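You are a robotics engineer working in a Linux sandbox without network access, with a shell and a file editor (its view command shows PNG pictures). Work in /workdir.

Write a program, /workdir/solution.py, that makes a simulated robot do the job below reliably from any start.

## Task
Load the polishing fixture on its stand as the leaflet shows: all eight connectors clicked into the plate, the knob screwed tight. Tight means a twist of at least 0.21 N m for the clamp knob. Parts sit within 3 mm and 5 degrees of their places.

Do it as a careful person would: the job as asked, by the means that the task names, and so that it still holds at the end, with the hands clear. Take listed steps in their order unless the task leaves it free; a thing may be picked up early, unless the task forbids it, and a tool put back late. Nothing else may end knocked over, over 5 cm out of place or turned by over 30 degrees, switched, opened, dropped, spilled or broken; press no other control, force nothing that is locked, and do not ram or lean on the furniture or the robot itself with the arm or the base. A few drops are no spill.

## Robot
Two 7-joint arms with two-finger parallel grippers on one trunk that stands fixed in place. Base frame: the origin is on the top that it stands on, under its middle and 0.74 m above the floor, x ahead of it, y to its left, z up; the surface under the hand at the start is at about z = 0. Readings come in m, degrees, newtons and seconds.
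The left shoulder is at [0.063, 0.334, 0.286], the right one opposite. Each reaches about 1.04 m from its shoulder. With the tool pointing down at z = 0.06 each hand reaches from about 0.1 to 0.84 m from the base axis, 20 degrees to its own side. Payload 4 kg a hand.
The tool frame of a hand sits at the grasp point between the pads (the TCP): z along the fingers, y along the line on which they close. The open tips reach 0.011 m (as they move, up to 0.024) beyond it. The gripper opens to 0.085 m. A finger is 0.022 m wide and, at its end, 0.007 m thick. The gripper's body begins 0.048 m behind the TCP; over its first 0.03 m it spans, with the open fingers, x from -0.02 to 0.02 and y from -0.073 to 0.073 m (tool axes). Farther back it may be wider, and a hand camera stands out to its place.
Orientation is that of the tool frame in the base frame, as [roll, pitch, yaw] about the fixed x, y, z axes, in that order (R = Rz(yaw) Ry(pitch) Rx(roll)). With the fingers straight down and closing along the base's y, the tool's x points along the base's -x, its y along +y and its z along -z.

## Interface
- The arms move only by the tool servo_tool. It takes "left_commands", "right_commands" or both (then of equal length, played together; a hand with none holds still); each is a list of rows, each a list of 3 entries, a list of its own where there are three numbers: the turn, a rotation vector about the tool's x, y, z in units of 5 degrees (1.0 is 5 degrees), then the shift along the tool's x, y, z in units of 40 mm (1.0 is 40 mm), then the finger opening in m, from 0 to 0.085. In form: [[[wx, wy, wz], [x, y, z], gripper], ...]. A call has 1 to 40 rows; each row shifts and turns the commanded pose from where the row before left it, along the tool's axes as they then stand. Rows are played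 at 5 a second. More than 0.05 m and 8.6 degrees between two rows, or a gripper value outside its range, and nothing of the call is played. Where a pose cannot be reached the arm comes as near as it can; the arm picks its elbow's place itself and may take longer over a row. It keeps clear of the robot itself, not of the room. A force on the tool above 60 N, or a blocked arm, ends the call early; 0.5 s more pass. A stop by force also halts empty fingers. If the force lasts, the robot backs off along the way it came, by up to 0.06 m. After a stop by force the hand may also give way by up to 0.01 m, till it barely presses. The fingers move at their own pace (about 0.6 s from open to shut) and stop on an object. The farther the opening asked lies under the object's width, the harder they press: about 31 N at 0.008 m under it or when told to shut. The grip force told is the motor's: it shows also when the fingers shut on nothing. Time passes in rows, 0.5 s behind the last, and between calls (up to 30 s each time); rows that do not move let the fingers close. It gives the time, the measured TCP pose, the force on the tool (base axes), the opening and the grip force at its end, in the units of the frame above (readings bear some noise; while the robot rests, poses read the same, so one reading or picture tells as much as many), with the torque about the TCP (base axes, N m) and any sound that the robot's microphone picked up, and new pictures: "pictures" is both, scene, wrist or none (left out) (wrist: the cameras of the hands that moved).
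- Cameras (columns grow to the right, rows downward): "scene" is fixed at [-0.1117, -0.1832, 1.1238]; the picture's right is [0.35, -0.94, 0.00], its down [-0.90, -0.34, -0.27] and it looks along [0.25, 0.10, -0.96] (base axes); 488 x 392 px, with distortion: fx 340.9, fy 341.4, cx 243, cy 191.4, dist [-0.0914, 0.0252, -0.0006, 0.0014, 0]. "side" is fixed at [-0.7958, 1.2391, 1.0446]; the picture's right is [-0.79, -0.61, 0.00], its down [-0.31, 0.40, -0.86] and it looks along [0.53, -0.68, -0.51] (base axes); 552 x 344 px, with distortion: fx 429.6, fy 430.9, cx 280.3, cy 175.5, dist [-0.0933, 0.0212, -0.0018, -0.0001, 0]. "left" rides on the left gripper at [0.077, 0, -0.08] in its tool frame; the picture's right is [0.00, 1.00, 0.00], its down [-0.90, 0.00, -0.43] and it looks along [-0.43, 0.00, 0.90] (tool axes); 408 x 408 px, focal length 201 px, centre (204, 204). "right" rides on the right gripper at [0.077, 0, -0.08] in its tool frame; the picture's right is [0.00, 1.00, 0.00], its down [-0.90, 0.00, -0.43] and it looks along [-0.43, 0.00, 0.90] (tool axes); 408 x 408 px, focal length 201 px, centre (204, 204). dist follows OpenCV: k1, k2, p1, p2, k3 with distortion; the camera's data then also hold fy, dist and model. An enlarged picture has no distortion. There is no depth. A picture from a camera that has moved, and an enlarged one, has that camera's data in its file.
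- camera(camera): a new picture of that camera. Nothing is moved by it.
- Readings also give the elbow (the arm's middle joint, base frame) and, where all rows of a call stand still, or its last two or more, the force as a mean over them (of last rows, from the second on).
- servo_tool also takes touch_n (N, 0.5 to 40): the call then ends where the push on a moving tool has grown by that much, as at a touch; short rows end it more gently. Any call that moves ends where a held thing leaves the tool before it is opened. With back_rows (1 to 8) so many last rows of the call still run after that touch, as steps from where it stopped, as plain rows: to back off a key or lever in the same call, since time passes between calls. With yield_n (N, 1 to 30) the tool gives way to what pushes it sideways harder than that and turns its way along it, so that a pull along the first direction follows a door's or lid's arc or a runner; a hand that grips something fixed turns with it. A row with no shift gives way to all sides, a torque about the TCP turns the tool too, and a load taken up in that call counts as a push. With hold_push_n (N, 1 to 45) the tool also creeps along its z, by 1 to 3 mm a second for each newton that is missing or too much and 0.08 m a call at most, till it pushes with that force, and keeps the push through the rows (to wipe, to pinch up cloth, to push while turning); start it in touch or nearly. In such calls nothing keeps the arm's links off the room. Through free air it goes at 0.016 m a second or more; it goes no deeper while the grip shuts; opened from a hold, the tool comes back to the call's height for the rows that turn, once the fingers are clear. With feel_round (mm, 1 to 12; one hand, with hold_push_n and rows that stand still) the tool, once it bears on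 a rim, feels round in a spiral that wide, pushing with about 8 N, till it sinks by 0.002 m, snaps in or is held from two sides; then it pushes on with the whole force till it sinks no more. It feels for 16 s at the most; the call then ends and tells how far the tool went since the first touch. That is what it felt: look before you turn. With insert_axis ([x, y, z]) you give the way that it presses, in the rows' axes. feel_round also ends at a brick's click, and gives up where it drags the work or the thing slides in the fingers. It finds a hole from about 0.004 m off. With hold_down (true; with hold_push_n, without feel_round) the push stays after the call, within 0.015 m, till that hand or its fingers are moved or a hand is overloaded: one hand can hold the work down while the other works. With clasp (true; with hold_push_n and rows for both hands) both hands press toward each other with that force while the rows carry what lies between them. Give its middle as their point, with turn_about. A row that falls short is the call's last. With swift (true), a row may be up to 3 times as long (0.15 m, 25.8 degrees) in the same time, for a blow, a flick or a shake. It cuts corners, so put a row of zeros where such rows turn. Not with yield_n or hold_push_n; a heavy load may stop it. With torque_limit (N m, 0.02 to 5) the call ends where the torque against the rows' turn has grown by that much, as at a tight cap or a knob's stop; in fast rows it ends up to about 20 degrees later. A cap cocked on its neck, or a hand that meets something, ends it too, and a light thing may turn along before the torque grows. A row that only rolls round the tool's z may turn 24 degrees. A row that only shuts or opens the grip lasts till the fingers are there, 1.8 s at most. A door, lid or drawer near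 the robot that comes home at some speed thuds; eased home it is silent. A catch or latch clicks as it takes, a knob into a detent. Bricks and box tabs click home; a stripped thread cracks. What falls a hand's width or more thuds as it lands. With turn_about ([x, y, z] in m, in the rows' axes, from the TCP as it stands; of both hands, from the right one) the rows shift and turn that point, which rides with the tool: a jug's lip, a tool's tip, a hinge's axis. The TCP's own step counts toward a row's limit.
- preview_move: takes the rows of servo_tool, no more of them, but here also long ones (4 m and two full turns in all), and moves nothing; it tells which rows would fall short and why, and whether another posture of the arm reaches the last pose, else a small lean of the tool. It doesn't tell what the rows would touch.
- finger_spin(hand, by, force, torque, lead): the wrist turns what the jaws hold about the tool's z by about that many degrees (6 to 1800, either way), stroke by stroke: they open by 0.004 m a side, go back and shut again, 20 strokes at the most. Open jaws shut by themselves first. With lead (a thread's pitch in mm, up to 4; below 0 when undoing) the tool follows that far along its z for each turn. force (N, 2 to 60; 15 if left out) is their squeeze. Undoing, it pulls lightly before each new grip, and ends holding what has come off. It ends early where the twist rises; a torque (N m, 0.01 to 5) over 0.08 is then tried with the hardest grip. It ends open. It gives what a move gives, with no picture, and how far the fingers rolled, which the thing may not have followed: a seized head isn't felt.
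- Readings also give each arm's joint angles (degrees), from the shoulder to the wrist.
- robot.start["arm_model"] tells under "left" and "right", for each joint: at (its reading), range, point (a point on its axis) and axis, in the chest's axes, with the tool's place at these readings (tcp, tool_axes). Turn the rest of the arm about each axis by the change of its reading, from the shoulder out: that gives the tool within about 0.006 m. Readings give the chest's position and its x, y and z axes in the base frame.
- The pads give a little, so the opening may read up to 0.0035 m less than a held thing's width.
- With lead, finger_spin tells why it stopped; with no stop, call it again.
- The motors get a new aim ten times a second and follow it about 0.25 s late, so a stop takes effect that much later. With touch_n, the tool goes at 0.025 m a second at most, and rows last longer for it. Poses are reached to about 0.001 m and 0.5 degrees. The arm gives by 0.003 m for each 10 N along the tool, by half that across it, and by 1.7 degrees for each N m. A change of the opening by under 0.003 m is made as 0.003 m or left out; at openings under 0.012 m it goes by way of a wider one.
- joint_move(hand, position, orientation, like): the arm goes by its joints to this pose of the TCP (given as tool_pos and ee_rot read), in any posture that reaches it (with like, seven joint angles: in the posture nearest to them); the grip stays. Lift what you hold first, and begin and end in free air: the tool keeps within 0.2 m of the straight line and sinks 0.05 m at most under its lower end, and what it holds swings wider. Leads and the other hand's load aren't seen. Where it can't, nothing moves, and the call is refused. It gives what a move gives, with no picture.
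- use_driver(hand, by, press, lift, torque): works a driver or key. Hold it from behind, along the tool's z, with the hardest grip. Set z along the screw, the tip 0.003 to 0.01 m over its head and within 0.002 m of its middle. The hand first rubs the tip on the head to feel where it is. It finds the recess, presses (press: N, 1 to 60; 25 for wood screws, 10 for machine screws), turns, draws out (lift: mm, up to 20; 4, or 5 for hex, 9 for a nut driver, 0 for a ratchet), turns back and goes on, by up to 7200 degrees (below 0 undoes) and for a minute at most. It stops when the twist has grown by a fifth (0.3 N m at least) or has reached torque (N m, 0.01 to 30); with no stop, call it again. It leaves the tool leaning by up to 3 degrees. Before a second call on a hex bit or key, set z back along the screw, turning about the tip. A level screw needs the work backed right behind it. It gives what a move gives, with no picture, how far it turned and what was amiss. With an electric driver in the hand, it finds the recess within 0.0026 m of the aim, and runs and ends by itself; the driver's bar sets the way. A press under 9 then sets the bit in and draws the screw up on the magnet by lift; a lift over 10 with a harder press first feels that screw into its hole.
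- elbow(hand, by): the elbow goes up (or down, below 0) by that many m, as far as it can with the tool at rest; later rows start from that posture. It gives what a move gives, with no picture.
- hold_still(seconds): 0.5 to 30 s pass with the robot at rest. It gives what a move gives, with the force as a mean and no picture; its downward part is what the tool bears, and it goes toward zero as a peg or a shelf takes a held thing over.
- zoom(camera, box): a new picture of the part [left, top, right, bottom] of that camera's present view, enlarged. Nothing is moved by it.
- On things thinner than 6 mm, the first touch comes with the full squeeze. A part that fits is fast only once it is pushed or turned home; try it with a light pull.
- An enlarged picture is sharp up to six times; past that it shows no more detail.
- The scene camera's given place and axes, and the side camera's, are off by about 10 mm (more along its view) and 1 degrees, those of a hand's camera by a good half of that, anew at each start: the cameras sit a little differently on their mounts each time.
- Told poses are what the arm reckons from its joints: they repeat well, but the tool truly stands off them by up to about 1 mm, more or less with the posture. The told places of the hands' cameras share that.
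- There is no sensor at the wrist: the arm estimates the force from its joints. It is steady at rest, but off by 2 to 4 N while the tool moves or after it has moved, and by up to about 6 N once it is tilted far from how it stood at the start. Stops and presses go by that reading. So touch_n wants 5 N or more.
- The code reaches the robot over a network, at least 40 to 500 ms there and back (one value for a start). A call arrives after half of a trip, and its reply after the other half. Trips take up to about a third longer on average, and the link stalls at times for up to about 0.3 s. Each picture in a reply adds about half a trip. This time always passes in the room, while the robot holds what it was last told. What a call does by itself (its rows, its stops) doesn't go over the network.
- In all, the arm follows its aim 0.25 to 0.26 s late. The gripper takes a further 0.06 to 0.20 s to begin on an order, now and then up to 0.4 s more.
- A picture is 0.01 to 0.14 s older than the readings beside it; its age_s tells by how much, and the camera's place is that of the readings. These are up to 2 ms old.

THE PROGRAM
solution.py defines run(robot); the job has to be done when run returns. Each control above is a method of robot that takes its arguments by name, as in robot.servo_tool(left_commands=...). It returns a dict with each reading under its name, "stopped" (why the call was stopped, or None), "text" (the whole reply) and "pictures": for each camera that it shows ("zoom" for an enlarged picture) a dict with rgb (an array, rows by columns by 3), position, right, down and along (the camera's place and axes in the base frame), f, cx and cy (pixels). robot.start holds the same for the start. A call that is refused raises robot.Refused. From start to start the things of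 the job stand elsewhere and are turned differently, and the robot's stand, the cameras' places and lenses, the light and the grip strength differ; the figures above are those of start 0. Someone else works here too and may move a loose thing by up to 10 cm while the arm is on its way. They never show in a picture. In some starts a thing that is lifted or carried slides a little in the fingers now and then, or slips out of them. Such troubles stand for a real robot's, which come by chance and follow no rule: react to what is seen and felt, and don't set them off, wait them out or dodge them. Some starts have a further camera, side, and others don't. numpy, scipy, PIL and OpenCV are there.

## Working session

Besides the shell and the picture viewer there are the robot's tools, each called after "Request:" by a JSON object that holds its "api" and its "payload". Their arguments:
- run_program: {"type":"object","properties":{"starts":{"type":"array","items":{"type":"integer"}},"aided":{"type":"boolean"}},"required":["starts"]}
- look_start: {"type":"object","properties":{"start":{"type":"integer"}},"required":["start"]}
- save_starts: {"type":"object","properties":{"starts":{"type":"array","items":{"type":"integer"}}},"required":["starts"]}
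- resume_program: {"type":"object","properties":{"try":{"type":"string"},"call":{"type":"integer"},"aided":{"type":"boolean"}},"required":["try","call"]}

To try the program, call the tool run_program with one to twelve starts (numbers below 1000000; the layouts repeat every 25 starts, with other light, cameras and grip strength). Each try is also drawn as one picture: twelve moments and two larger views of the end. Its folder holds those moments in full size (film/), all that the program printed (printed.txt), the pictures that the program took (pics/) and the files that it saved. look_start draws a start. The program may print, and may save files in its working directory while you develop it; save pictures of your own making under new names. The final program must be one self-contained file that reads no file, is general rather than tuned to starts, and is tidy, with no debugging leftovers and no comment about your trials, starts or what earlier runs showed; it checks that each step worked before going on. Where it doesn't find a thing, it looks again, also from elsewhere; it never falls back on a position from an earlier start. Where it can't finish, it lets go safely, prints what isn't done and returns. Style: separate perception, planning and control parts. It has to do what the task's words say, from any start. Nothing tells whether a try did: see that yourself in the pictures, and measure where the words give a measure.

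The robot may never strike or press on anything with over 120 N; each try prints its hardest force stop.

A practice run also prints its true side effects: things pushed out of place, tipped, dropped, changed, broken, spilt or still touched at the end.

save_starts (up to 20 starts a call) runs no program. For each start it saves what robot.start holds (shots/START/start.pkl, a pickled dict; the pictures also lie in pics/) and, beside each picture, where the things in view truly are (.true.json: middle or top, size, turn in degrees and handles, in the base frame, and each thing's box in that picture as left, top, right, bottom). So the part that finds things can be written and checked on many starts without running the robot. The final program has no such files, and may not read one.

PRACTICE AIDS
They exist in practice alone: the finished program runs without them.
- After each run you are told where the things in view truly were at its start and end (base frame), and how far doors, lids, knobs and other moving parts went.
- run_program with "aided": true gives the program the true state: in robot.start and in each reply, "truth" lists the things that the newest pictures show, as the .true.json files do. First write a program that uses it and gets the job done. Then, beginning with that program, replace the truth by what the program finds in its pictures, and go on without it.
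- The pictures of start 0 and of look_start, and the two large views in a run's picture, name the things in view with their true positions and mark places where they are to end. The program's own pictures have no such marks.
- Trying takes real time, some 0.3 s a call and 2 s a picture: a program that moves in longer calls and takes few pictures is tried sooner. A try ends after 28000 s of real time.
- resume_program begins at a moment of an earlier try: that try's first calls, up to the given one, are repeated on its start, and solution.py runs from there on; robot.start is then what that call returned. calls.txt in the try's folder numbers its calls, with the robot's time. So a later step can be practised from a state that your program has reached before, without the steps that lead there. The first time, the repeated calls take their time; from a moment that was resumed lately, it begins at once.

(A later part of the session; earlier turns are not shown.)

```bash
cd /workdir && ls && wc -l src/*.py && cat src/a_geom.py src/b_view.py
```

```text
base0.py
cal0.pkl
cals.pkl
dev.py
emb.py
exp.py
fit0.py
found.pkl
lay.py
m1.py
m10.py
m11.py
m12.py
m13.py
m14.py
m15.py
m16.py
m2.py
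m3.py
m4.py
m5.py
m6.py
m7.py
m8.py
m9.py
mounts.py
par0.pkl
pics
runs
shots
show.py
solution.py
src
start0
t.py
tools.py
v
walls.pkl
xbase.py
  104 src/a_geom.py
  195 src/b_view.py
  108 src/c_parts.py
  121 src/d_search.py
  256 src/f_arm.py
   58 src/kin_test.py
  842 total
"""Load the polishing fixture: plate, eight connectors, boot guide, two ring weights, clamp knob.

The file has four parts. Perception turns pictures into poses of parts, planning turns poses into
grasps and paths, control drives the arms, and the job runs the steps of the leaflet and checks each.
Lengths are in metres and angles in degrees, unless a name or a docstring says millimetres.
"""
import itertools
from dataclasses import dataclass, field

import cv2
import numpy as np
from scipy.spatial.transform import Rotation

cv2.setNumThreads(1)

MM = 1e-3
UP = np.array([0.0, 0.0, 1.0])
WIDEST = 0.085


# ======================================================================================================
# Geometry
# ======================================================================================================

def frame(position=(0, 0, 0), turn=None):
    pose = np.eye(4)
    pose[:3, 3] = position
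    if turn is not None:
        pose[:3, :3] = turn
    return pose


def turning(vector):
    """The matrix of a rotation vector in degrees."""
    return cv2.Rodrigues(np.radians(np.asarray(vector, float)))[0]


def turn_vector(turn):
    return Rotation.from_matrix(turn).as_rotvec(degrees=True)


def upright(x, y, z=0.0, yaw=0.0):
    return frame((x, y, z), turning((0, 0, yaw)))


def inverse(pose):
    return frame(-pose[:3, :3].T @ pose[:3, 3], pose[:3, :3].T)


def apply(pose, points):
    return np.asarray(points) @ pose[:3, :3].T + pose[:3, 3]


def shifted(pose, by):
    return frame(pose[:3, 3] + by, pose[:3, :3])


def yaw_of(pose):
    return np.degrees(np.arctan2(pose[1, 0], pose[0, 0]))


def lean_of(pose):
    return np.degrees(np.arccos(np.clip(pose[2, 2], -1, 1)))


def heading(angle):
    return np.array([np.cos(np.radians(angle)), np.sin(np.radians(angle)), 0.0])


def unit(vectors):
    return vectors / np.maximum(np.linalg.norm(vectors, axis=-1, keepdims=True), 1e-12)


def apart(one, other):
    """The level distance between two poses."""
    return np.hypot(*(one[:2, 3] - other[:2, 3]))


def pointing_down(yaw, tilt=0.0):
    """Tool axes with the camera side towards yaw; a positive tilt raises the camera side."""
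    return turning((0, 0, yaw)) @ np.diag([1.0, -1.0, -1.0]) @ turning((0, tilt, 0))


def box(x, y, z):
    """The two corners of a box whose ranges are given in millimetres."""
    return np.sort(np.array([x, y, z], float), axis=1).T * MM


def finger_reach(gap):
    """How far the fingertips stand beyond the TCP."""
    return np.sqrt(57.15 ** 2 - (gap / 2 / MM - 5.6) ** 2) * MM - 32.35 * MM


def finger_boxes(gap):
    """The fingers, their links and the palm as boxes in the tool frame."""
    half, tip, shut = gap / 2 / MM, finger_reach(gap) / MM, 1 - gap / WIDEST
    spans = [(11, (half, half + 7), (tip - 12, tip)), (11, (half, half + 14), (tip - 42, tip - 11)),
             (20, (0, 20), (-80, -48)), (20, (0, 40), (-80, -62))]
    for width, start, end in ((19.5, (half + 8.3, tip - 45.5), (13.2, -77)),
                              (14, (half + 25.7, tip - 51), (62 - 7 * shut, -87 + 24 * shut))):
        joints = np.linspace(start, end, 4)
        for ends in zip(joints, joints[1:]):
            spans.append((width, *zip(np.min(ends, axis=0) - 6.5, np.max(ends, axis=0) + 6.5)))
    return np.array([box((-width, width), side * np.array(y), z) for width, y, z in spans for side in (-1, 1)])


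# ======================================================================================================
# Perception
# ======================================================================================================

CAMERA_MOUNT = frame((0.077, 0.0, -0.0796), np.array([[0, -0.90254, -0.43061], [1, 0, 0], [0, -0.43061, 0.90254]]))
HAND_FOCAL, HAND_PIXELS = 201.3, 408


class View:
    """A picture and the camera that took it; a hand's picture also knows where the tool stood."""

    def __init__(self, picture, mount=None, gap=None, drift=np.eye(4)):
        self.image = picture["rgb"].astype(np.float32)
        axes = np.stack([picture["right"], picture["down"], picture["along"]], axis=1)
        self.pose = drift @ frame(picture["position"], Rotation.from_matrix(axes).as_matrix())
        self.tool = None
        if mount is not None:
            self.tool = self.pose @ inverse(CAMERA_MOUNT)
            self.pose = self.tool @ mount
        self.eye = self.pose[:3, 3]
        self.focal = np.array([picture["f"], picture.get("fy", picture["f"])])
        self.centre = np.array([picture["cx"], picture["cy"]]) - 0.5
        self.distortion = picture.get("dist")
        self.size = np.array(self.image.shape[1::-1])
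        self.free = np.ones(self.image.shape[:2], np.uint8)
        if gap is not None:
            self.hide_hand(gap)

    def hide_hand(self, gap):
        for low, high in finger_boxes(gap):
            corners = np.array(list(itertools.product(*zip(low - 1.5 * MM, high + 1.5 * MM))))
            pixels = np.clip(self.project(apply(self.tool, corners)), -1e4, 1e4)
            cv2.fillConvexPoly(self.free, cv2.convexHull(pixels.astype(np.int32)), 0)

    def project(self, points):
        local = (points - self.eye) @ self.pose[:3, :3]
        flat = local[..., :2] / np.maximum(local[..., 2:], 1e-4)
        if self.distortion is not None:
            k1, k2, p1, p2, k3 = self.distortion
            x, y = np.moveaxis(np.clip(flat, -2, 2), -1, 0)
            r2 = x * x + y * y
            scale = 1 + r2 * (k1 + r2 * (k2 + r2 * k3))
            flat = np.stack([x * scale + 2 * p1 * x * y + p2 * (r2 + 2 * x * x),
                             y * scale + 2 * p2 * x * y + p1 * (r2 + 2 * y * y)], axis=-1)
        return flat * self.focal + self.centre

    def shows(self, pixels, border=2):
        inside = np.clip(pixels, border, self.size - 1 - border)
        column, row = np.moveaxis(inside.astype(int), -1, 0)
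        return np.all(inside == pixels, axis=-1) & (self.free[row, column] > 0)

    def brightness(self):
        return np.log(self.image.mean(axis=2) + 15)

    def pixels_per_mm(self, point):
        return self.focal[0] * MM / max((point - self.eye) @ self.pose[:3, 2], 0.01)


def sample(image, pixels):
    return cv2.remap(image, pixels.astype(np.float32), None, cv2.INTER_LINEAR, borderMode=cv2.BORDER_REPLICATE)


class Outline:
    """Sample points on the edges of a part, in its own frame.

    Each has a tangent and an outward normal. Its contrast is 1 where the picture is brighter outside
    the edge, -1 where it is darker and 0 where either can be. Its facing is 1 if the edge shows only
    while its normal faces the camera, -1 if only while it faces away, and 0 if it always shows.
    """

    def __init__(self, *pieces):
        self.rows = np.vstack(pieces)
        self.points = self.rows[:, 0:3] * MM
        self.tangents, self.normals = self.rows[:, 3:6], self.rows[:, 6:9]
        self.contrast, self.facing = self.rows[:, 9], self.rows[:, 10]


def edge_rows(points, tangents, normals, contrast, facing):
    ones = np.ones((len(points), 1))
    return np.hstack([points, ones * tangents, ones * normals, ones * contrast, ones * facing])


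def line_edge(start, end, normal, count, contrast=0, facing=0):
    """Samples on a straight edge given in millimetres."""
    return edge_rows(np.linspace(start, end, count), unit(np.subtract(end, start, dtype=float)), normal, contrast, facing)


def circle_edge(centre, radius, count, contrast=0, facing=0):
    """Samples on a level circle given in millimetres."""
    normals = np.array([heading(angle) for angle in np.arange(count) * 360 / count])
    return edge_rows(np.add(centre, radius * normals), np.cross(UP, normals), normals, contrast, facing)


def polygon_edge(centre, sides, count, contrast=0, facing=0):
    """Samples on a level polygon; each side is (direction, distance, half length) in millimetres."""
    rows = []
    for direction, distance, half in sides:
        normal, along = heading(direction), heading(direction + 90) * half * 0.8
        middle = np.add(centre, normal * distance)
        rows.append(line_edge(middle - along, middle + along, normal, count, contrast, facing))
    return np.vstack(rows)


def rectangle_edge(centre, length, width, count, contrast=0, facing=0):
    sides = [(0, length / 2, width / 2), (90, width / 2, length / 2), (180, length / 2, width / 2), (270, width / 2, length / 2)]
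    return polygon_edge(centre, sides, count, contrast, facing)


def block_edge(centre, length, width, height, count, contrast):
    """The silhouette of a block: its foot on the near sides, its top on the far ones."""
    return np.vstack([rectangle_edge(centre, length, width, count, contrast, 1),
                      rectangle_edge(np.add(centre, height * UP), length, width, count, contrast, -1)])


PROFILE_STEP = 0.5
SLOPE_KERNEL = (lambda s: (s * np.exp(-s * s / 1.3) / np.sum(s * s * np.exp(-s * s / 1.3)))[None])(np.arange(-5, 6) * PROFILE_STEP)
FAINTEST_EDGE = 2.0


def find_edges(view, outline, pose, window):
    """Look across each visible sample for an edge.

    Gives the samples' indices, the normals in the picture, the pixels found and whether one was found.
    """
    points, turn = apply(pose, outline.points), pose[:3, :3].T
    normals = outline.normals @ turn
    pixels = view.project(points)
    visible = view.shows(pixels) & (outline.facing * np.sum((view.eye - points) * normals, axis=1) >= 0)
    index = np.flatnonzero(visible)
    if not len(index):
        return index, np.zeros((0, 2)), np.zeros((0, 2)), np.zeros(0, bool)
    points, pixels = points[index], pixels[index]
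    along = unit(view.project(points + 1e-4 * outline.tangents[index] @ turn) - pixels)
    across = along[:, ::-1] * (1, -1)
    across *= np.where(np.sum(across * (view.project(points + 1e-4 * normals[index]) - pixels), axis=1) < 0, -1, 1)[:, None]
    reach = int(window / PROFILE_STEP) + 6
    offsets = np.arange(-reach, reach + 1) * PROFILE_STEP
    line = pixels[:, None] + across[:, None] * offsets[:, None]
    profile = sum(sample(view.image, line + side * along[:, None]) for side in (-1.2, 0, 1.2)) / 3
    slope = cv2.filter2D(profile, -1, SLOPE_KERNEL)[:, 5:-5]
    strength = np.sqrt(np.mean(slope ** 2, axis=2))
    left, middle, right, offsets = strength[:, :-2], strength[:, 1:-1], strength[:, 2:], offsets[6:-6]
    peak = (middle >= left) & (middle > right) & (middle > FAINTEST_EDGE)
    peak &= outline.contrast[index, None] * slope[:, 1:-1].sum(axis=2) >= 0
    merit = peak * np.sqrt(middle) * np.exp(-0.5 * (offsets / window) ** 2)
    best = np.arange(len(index)), merit.argmax(axis=1)
    nudge = 0.5 * (left[best] - right[best]) / np.minimum(left[best] - 2 * middle[best] + right[best], -1e-6)
    found = pixels + across * (offsets[best[1]] + PROFILE_STEP * np.clip(nudge, -1, 1))[:, None]
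    return index, across, found, peak[best]


@dataclass
class Fit:
    """A fitted pose, the share of the visible samples that lie on an edge, and the share that is visible."""
    pose: np.ndarray
    score: float
    seen: float


def fit_outline(views, outline, pose, spread, windows, axes=None, tolerance=0.8):
    """Move an outline onto the edges in the views.

    spread tells how far the pose may be off along (mm) and about (degrees) the given axes, the base's
    by default. windows are the pixels searched to either side, round by round.
    """
    axes = np.eye(3) if axes is None else axes
    spread = np.maximum(spread, 1e-4)
    change = np.zeros(6)

    def moved(by):
        return frame(pose[:3, 3] + axes @ by[:3] * MM, turning(axes @ by[3:]) @ pose[:3, :3])

    def misses(by):
        at = moved(by)
        return np.concatenate([np.sum((view.project(apply(at, outline.points[index])) - found) * across, axis=1)
                               for view, (index, across, found, _) in zip(views, edges)])

    for window in windows:
        edges = [find_edges(view, outline, moved(change), window) for view in views]
        found_any = np.concatenate([edge[3] for edge in edges])
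        if found_any.sum() < 5:
            return Fit(moved(change), 0.0, 0.0)
        miss = misses(change)
        jacobian = np.stack([(misses(change + 0.01 * step) - miss) / 0.01 for step in np.eye(6)], axis=1)
        step = np.zeros(6)
        for scale in window * np.array([1.0, 0.5, 0.3, 0.2, 0.15, 0.15]):
            weight = found_any / (1 + ((miss + jacobian @ step) / scale) ** 2) ** 2 / max(scale, 0.6) ** 2
            normal = (jacobian.T * weight) @ jacobian + np.diag(spread ** -2.0)
            step = -np.linalg.solve(normal, (jacobian.T * weight) @ miss + change / spread ** 2)
        change += step
    on_edge = found_any & (np.abs(misses(change)) < tolerance)
    expected = len(views) * np.sum(np.where(outline.facing == 0, 1.0, 0.5))
    return Fit(moved(change), float(on_edge.mean()), len(on_edge) / expected)
```

```bash
cd /workdir && cat src/c_parts.py src/d_search.py
```

```text
SOCKET_SPOTS = np.array([48 * heading(22.5 + 45 * k) for k in range(8)])
SLOT_SPOTS = np.array([(42 * (k - 1.5), 0, 0) for k in range(4)])


def slab_edge(length, width, height, chamfer, count, contrast):
    return block_edge((0, 0, chamfer), length, width, height - 2 * chamfer, count, contrast)


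def pedestal_edge(height, distance):
    return polygon_edge((0, 0, height), [(11.25 + 22.5 * k, distance, 7.2) for k in range(16)], 2, -1)


def ring_outline(radius):
    return Outline(circle_edge((0, 0, 13.8), radius - 0.1, 48), circle_edge((0, 0, 14), 6.7, 20, 1, -1),
                   circle_edge((0, 0, 14), 6.7, 20, 0, 1))


STAND_OUTLINE = Outline(slab_edge(160, 110, 8, 2, 18, 1), pedestal_edge(30, 36.3), pedestal_edge(29, 37.3))
PLATE_OUTLINE = Outline(circle_edge((0, 0, 10), 64.92, 80, 0, -1), circle_edge((0, 0, 10), 64.92, 40, 0, 1),
                        *[block_edge(spot + 10 * UP, 15.22, 14.2, 3, 4, 1) for spot in SOCKET_SPOTS],
                        *[circle_edge((side * 26, 0, 10), 4.58, 12) for side in (-1, 1)])
GUIDE_OUTLINE = Outline(circle_edge((0, 0, 4), 62, 80, 0, -1), circle_edge((0, 0, 0), 62, 80, 0, 1),
                        *[circle_edge(spot + 4 * UP, 5.25, 12, 1) for spot in SOCKET_SPOTS])
HOLDER_OUTLINE = Outline(slab_edge(170, 44, 8, 1.5, 12, 0),
                         *[block_edge(spot + 8 * UP, 16.78, 15.8, 9, 4, -1) for spot in SLOT_SPOTS])
KNOB_OUTLINE = Outline(circle_edge((0, 0, 15), 15.7, 60, 1, -1), circle_edge((0, 0, 5), 15.8, 60, 1, 1))


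def open_fingers_outline(gap):
    """The edges of both open fingertips that the hand's own camera sees, in the tool frame."""
    half = gap / 2 / MM
    pieces = []
    for side in (-1, 1):
        def at(x, out, z):
            return x, side * (half + out), z
        pieces += [line_edge(at(-10.73, 0, -24), at(-10.73, 0, 4), (-1, 0, 0), 20, 1),
                   line_edge(at(-5.5, 0, 11.32), at(5.5, 0, 11.32), (0, 0, 1), 10, 1),
                   line_edge(at(11.24, 1.53, -24.5), at(11.24, 1.5, 3), (0, side, 0), 20, 1),
                   line_edge(at(11.24, 6.57, -24.5), at(11.24, 6.53, -3), (0, side, 0), 16, -1),
                   line_edge(at(11.24, 2, -26), at(11.24, 5.5, -26), (0, 0, 1), 8),
                   line_edge(at(9.7, 1.5, 10), at(9.7, 5.5, 10), (0, 0, 1), 8),
                   line_edge(at(6.5, 14.17, -22), at(6.5, 14.15, -12), (0, side, 0), 8, 1)]
    return Outline(*pieces)


def edge_support(view, channel, outline, poses, reach):
    """For each pose, how well a channel of the picture changes across the outline, reach pixels to either side."""
    grey = cv2.GaussianBlur(channel, None, reach / 2)
    turns = poses[:, :3, :3].transpose(0, 2, 1)
    points, normals = outline.points @ turns + poses[:, None, :3, 3], outline.normals @ turns
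    pixels = view.project(points)
    across = unit(view.project(points + 1e-4 * outline.tangents @ turns) - pixels)[..., ::-1] * (1, -1)
    across *= np.sign(np.sum(across * (view.project(points + 1e-4 * normals) - pixels), axis=-1, keepdims=True)) * reach
    step = sample(grey, pixels + across) - sample(grey, pixels - across)
    step = np.where(outline.contrast == 0, np.abs(step), outline.contrast * step)
    visible = view.shows(pixels) & (outline.facing * np.sum((view.eye - points) * normals, axis=-1) >= 0)
    return np.mean(np.tanh(step / 0.3) * visible, axis=1)


def find_mount(pictures, gap):
    """Where the camera truly sits on the hand, from enlarged pictures of the open fingers."""
    views = [View(picture, CAMERA_MOUNT) for picture in pictures]
    outline, tool = open_fingers_outline(gap), views[0].tool
    steps = np.arange(-8, 9) * 1.5 * MM
    shifts = np.array(list(itertools.product(steps, steps, steps))) @ views[0].pose[:3, :3].T
    poses = np.array([shifted(tool, shift) for shift in shifts])
    support = sum(edge_support(view, view.brightness(), outline, poses, 5) for view in views)
    fits = [fit_outline(views, outline, poses[k], (5, 5, 5, 0.7, 0.7, 0.7), (8, 6, 4, 3, 2, 2), tool[:3, :3])
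            for k in np.argsort(-support)[:3]]
    best = max(fits, key=lambda fit: fit.score)
    return inverse(best.pose) @ views[0].pose, best.score


def board_outline():
    foot, top, side = np.array(LEAFLET_FOOT), np.array(LEAFLET_TOP), np.array([210.0, 0, 0])
    up = unit(top - foot)
    return Outline(line_edge(foot - 0.95 * side, foot + 0.95 * side, -up, 30), line_edge(top - 0.95 * side, top + 0.95 * side, up, 20),
                   *[line_edge(foot + sign * side + 10 * up, top + sign * side - 10 * up, (sign, 0, 0), 20) for sign in (-1, 1)])


LEAFLET_FOOT, LEAFLET_TOP = (0, -96.5, 2), (0, 54.5, 265)


@dataclass(frozen=True, eq=False)
class Kind:
    """What a kind of part looks like. size is length, width and height in mm; it repeats after period degrees."""
    name: str
    size: tuple
    period: float
    outline: Outline
    is_round: bool = True

    @property
    def radius(self):
        return (self.size[0] if self.is_round else np.hypot(*self.size[:2])) / 2 * MM


STAND = Kind("stand", (160, 110, 40), 180, STAND_OUTLINE, False)
HOLDER = Kind("connector holder", (170, 44, 17), 180, HOLDER_OUTLINE, False)
PLATE = Kind("polishing plate", (130, 130, 95), 180, PLATE_OUTLINE)
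GUIDE = Kind("boot guide", (124, 124, 28.5), 45, GUIDE_OUTLINE)
LARGE_RING = Kind("large ring weight", (56, 56, 14), 0, ring_outline(28))
SMALL_RING = Kind("small ring weight", (42, 42, 14), 0, ring_outline(21))
KNOB = Kind("clamp knob", (32, 32, 18), 0, KNOB_OUTLINE)
CONNECTOR = Kind("connector", (9, 8, 55), 180, None, False)
LEAFLET = Kind("leaflet", (420, 193, 265), 360, board_outline(), False)


def mat_share(view):
    """For each pixel, how much it looks like the bench mat: the greenest wide surface in the picture."""
    image = cv2.GaussianBlur(view.image, None, 0.7)
    light = image.sum(axis=2) + 1
    tint = image / light[..., None]
    green = (tint @ (-0.6, 1, -0.4)) * (view.free > 0) * (light > 150)
    seeds = green >= np.percentile(green, 90)
    off = np.linalg.norm(tint - np.median(tint[seeds], axis=0), axis=2)
    return np.clip((0.04 - off) / 0.015, 0, 1).astype(np.float32) * (light > 0.42 * np.median(light[seeds]))


class TableMap:
    """A view laid flat on the table: 1 where something lies, -1 on the bare mat, 0 where it isn't shown."""

    def __init__(self, view, centre, reach, cell=2.5 * MM, height=8 * MM):
        steps = np.arange(-reach, reach, cell)
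        self.cell, self.slack = cell, (1.5 + 1.2 / view.pixels_per_mm(np.append(centre, 0))) * MM
        self.points = np.stack(np.broadcast_arrays(centre[0] + steps, centre[1] + steps[:, None], height), axis=-1)
        pixels = view.project(self.points)
        self.filled = ((1 - 2 * sample(mat_share(view), pixels)) * view.shows(pixels)).astype(np.float32)

    def stencil(self, length, width, is_round, yaw, band=12 * MM):
        half = int((np.hypot(length, width) / 2 + self.slack + band) / self.cell) + 1
        y, x = np.mgrid[-half:half + 1, -half:half + 1] * self.cell
        along, across, _ = np.moveaxis(np.stack([x, y, 0 * x], axis=-1) @ turning((0, 0, yaw)), -1, 0)
        out = np.hypot(x, y) - length / 2 if is_round else np.maximum(np.abs(along) - length / 2, np.abs(across) - width / 2)
        inside = np.clip(-out / self.slack, 0, 1) * (out > -band)
        around = np.clip(out / self.slack - 0.3, 0, 1) * (out < self.slack + band)
        return ((inside / inside.sum() - around / around.sum()) / 2).astype(np.float32)

    def guesses(self, kind, count=3, least=0.6):
        """The poses at which the kind's footprint stands out best against the mat."""
        yaws = [0] if kind.is_round else np.arange(0, 180, 6)
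        length, width = np.array(kind.size[:2]) * MM
        match = np.array([cv2.filter2D(self.filled, -1, self.stencil(length, width, kind.is_round, yaw),
                                       borderType=cv2.BORDER_CONSTANT) for yaw in yaws])
        best, poses = match.max(axis=0), []
        while len(poses) < count and best.max() > least:
            row, column = np.unravel_index(best.argmax(), best.shape)
            poses.append(upright(*self.points[row, column, :2], 0, yaws[match[:, row, column].argmax()]))
            best[np.linalg.norm(self.points - self.points[row, column], axis=-1) < max(0.7 * width, 0.04)] = 0
        return poses


def fit_on_table(view, kind, pose, any_yaw=False):
    """Fit a part that stands upright within a few millimetres of the pose."""
    scale = view.pixels_per_mm(pose[:3, 3])
    starts = [pose]
    if any_yaw and kind.is_round and kind.period:
        shifts = list(itertools.product((-2 * MM, 0, 2 * MM), repeat=2))
        poses = np.array([pose @ upright(x, y, 0, yaw) for yaw in np.arange(0, 45, 3) for x, y in shifts])
        best = poses[edge_support(view, view.brightness(), kind.outline, poses, max(1.5, 2 * scale)).argmax()]
        starts = [best @ upright(0, 0, 0, yaw) for yaw in np.arange(0, kind.period, 45)]
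    windows = np.maximum(np.array([5, 3, 1.5, 0.8, 0.5]) * scale, 2)
    spread = (4, 4, 0.7, 0, 0, 4 if kind.period else 0)
    fits = [fit_outline([view], kind.outline, start, spread, windows, tolerance=max(0.6, 0.3 * scale)) for start in starts]
    return max(fits, key=lambda fit: fit.score)


def guess_leaflet(view):
    """The pose at which the board's foot and sides stand out best against the mat, facing the robot's side."""
    rows = LEAFLET.outline.rows
    sparse = Outline(rows[(rows[:, 2] < 150)][::2])
    sparse.contrast[:] = 1
    mat = mat_share(view) * 0.4
    spots = np.array(list(itertools.product(np.arange(0.1, 0.9, 0.02), np.arange(-0.6, 0.6, 0.02), [0])))
    found = []
    for yaw in np.arange(-170, -10, 4):
        poses = np.tile(upright(0, 0, 0, yaw), (len(spots), 1, 1))
        poses[:, :3, 3] = spots
        support = edge_support(view, mat, sparse, poses, 16 * view.pixels_per_mm(np.array([0.4, 0, 0])))
        found.append((support.max(), poses[support.argmax()]))
    return [pose for _, pose in sorted(found, key=lambda pair: -pair[0])[:4]]


def fit_leaflet(views, pose, off):
    scale = min(view.pixels_per_mm(pose[:3, 3]) for view in views)
    windows = np.maximum(off * scale * np.array([1, 0.6, 0.35, 0.2, 0.1, 0.05]), 2)
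    return fit_outline(views, LEAFLET.outline, pose, (off, off, off / 3, 0, 0, off / 8), windows, tolerance=1.2)


def mat_corners(view):
    """The corners of the part of the mat that the view shows, counter-clockwise."""
    table = TableMap(view, (0.3, 0), 1.1, 5 * MM, 0.0)
    bare = cv2.morphologyEx((table.filled < -0.8).astype(np.uint8), cv2.MORPH_OPEN, np.ones((4, 4)))
    count, labels, stats, _ = cv2.connectedComponentsWithStats(bare)
    wide = [k for k in range(1, count) if stats[k, cv2.CC_STAT_AREA] * table.cell ** 2 > 0.006]
    hull = cv2.convexHull(table.points[np.isin(labels, wide)][:, :2].astype(np.float32))
    return cv2.approxPolyDP(hull, 0.012, True)[:, 0].astype(float)


def find_partition(corners, leaflet):
    """The frame of the partition, which stands on the mat's longest edge behind the leaflet; y points through it."""
    best, longest = leaflet @ upright(0, 0.1), 0.3
    for start, end in zip(corners, np.roll(corners, -1, axis=0)):
        edge = upright(*start, 0, np.degrees(np.arctan2(*(start - end)[::-1])))
        board = inverse(edge) @ leaflet
        if abs(yaw_of(board)) < 30 and board[1, 3] < -0.06 and np.hypot(*(end - start)) > longest:
            best, longest = edge @ upright(board[0, 3], 0), np.hypot(*(end - start))
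    return best


def placed_outline(kind, pose):
    rows = kind.outline.rows.copy()
    rows[:, 0:3] = apply(pose, kind.outline.points) / MM
    rows[:, 3:6], rows[:, 6:9] = kind.outline.tangents @ pose[:3, :3].T, kind.outline.normals @ pose[:3, :3].T
    return rows


def find_drift(view, landmarks):
    """The move that takes a fixed camera from its told place to the one from which it sees the (kind, pose) landmarks."""
    eye = frame(view.eye)
    outline = Outline(*[placed_outline(kind, inverse(eye) @ pose) for kind, pose in landmarks])
    coarse = Outline(outline.rows[::3])
    steps = np.arange(-12, 13) * 4 * MM
    poses = np.array([shifted(eye, (x, y, 0)) for x in steps for y in steps])
    start = poses[edge_support(view, view.brightness(), coarse, poses, 2).argmax()]
    fit = fit_outline([view], outline, start, (10, 10, 15, 0.6, 0.6, 0.8), (5, 4, 3, 2, 2))
    return eye @ inverse(fit.pose), fit.score
```

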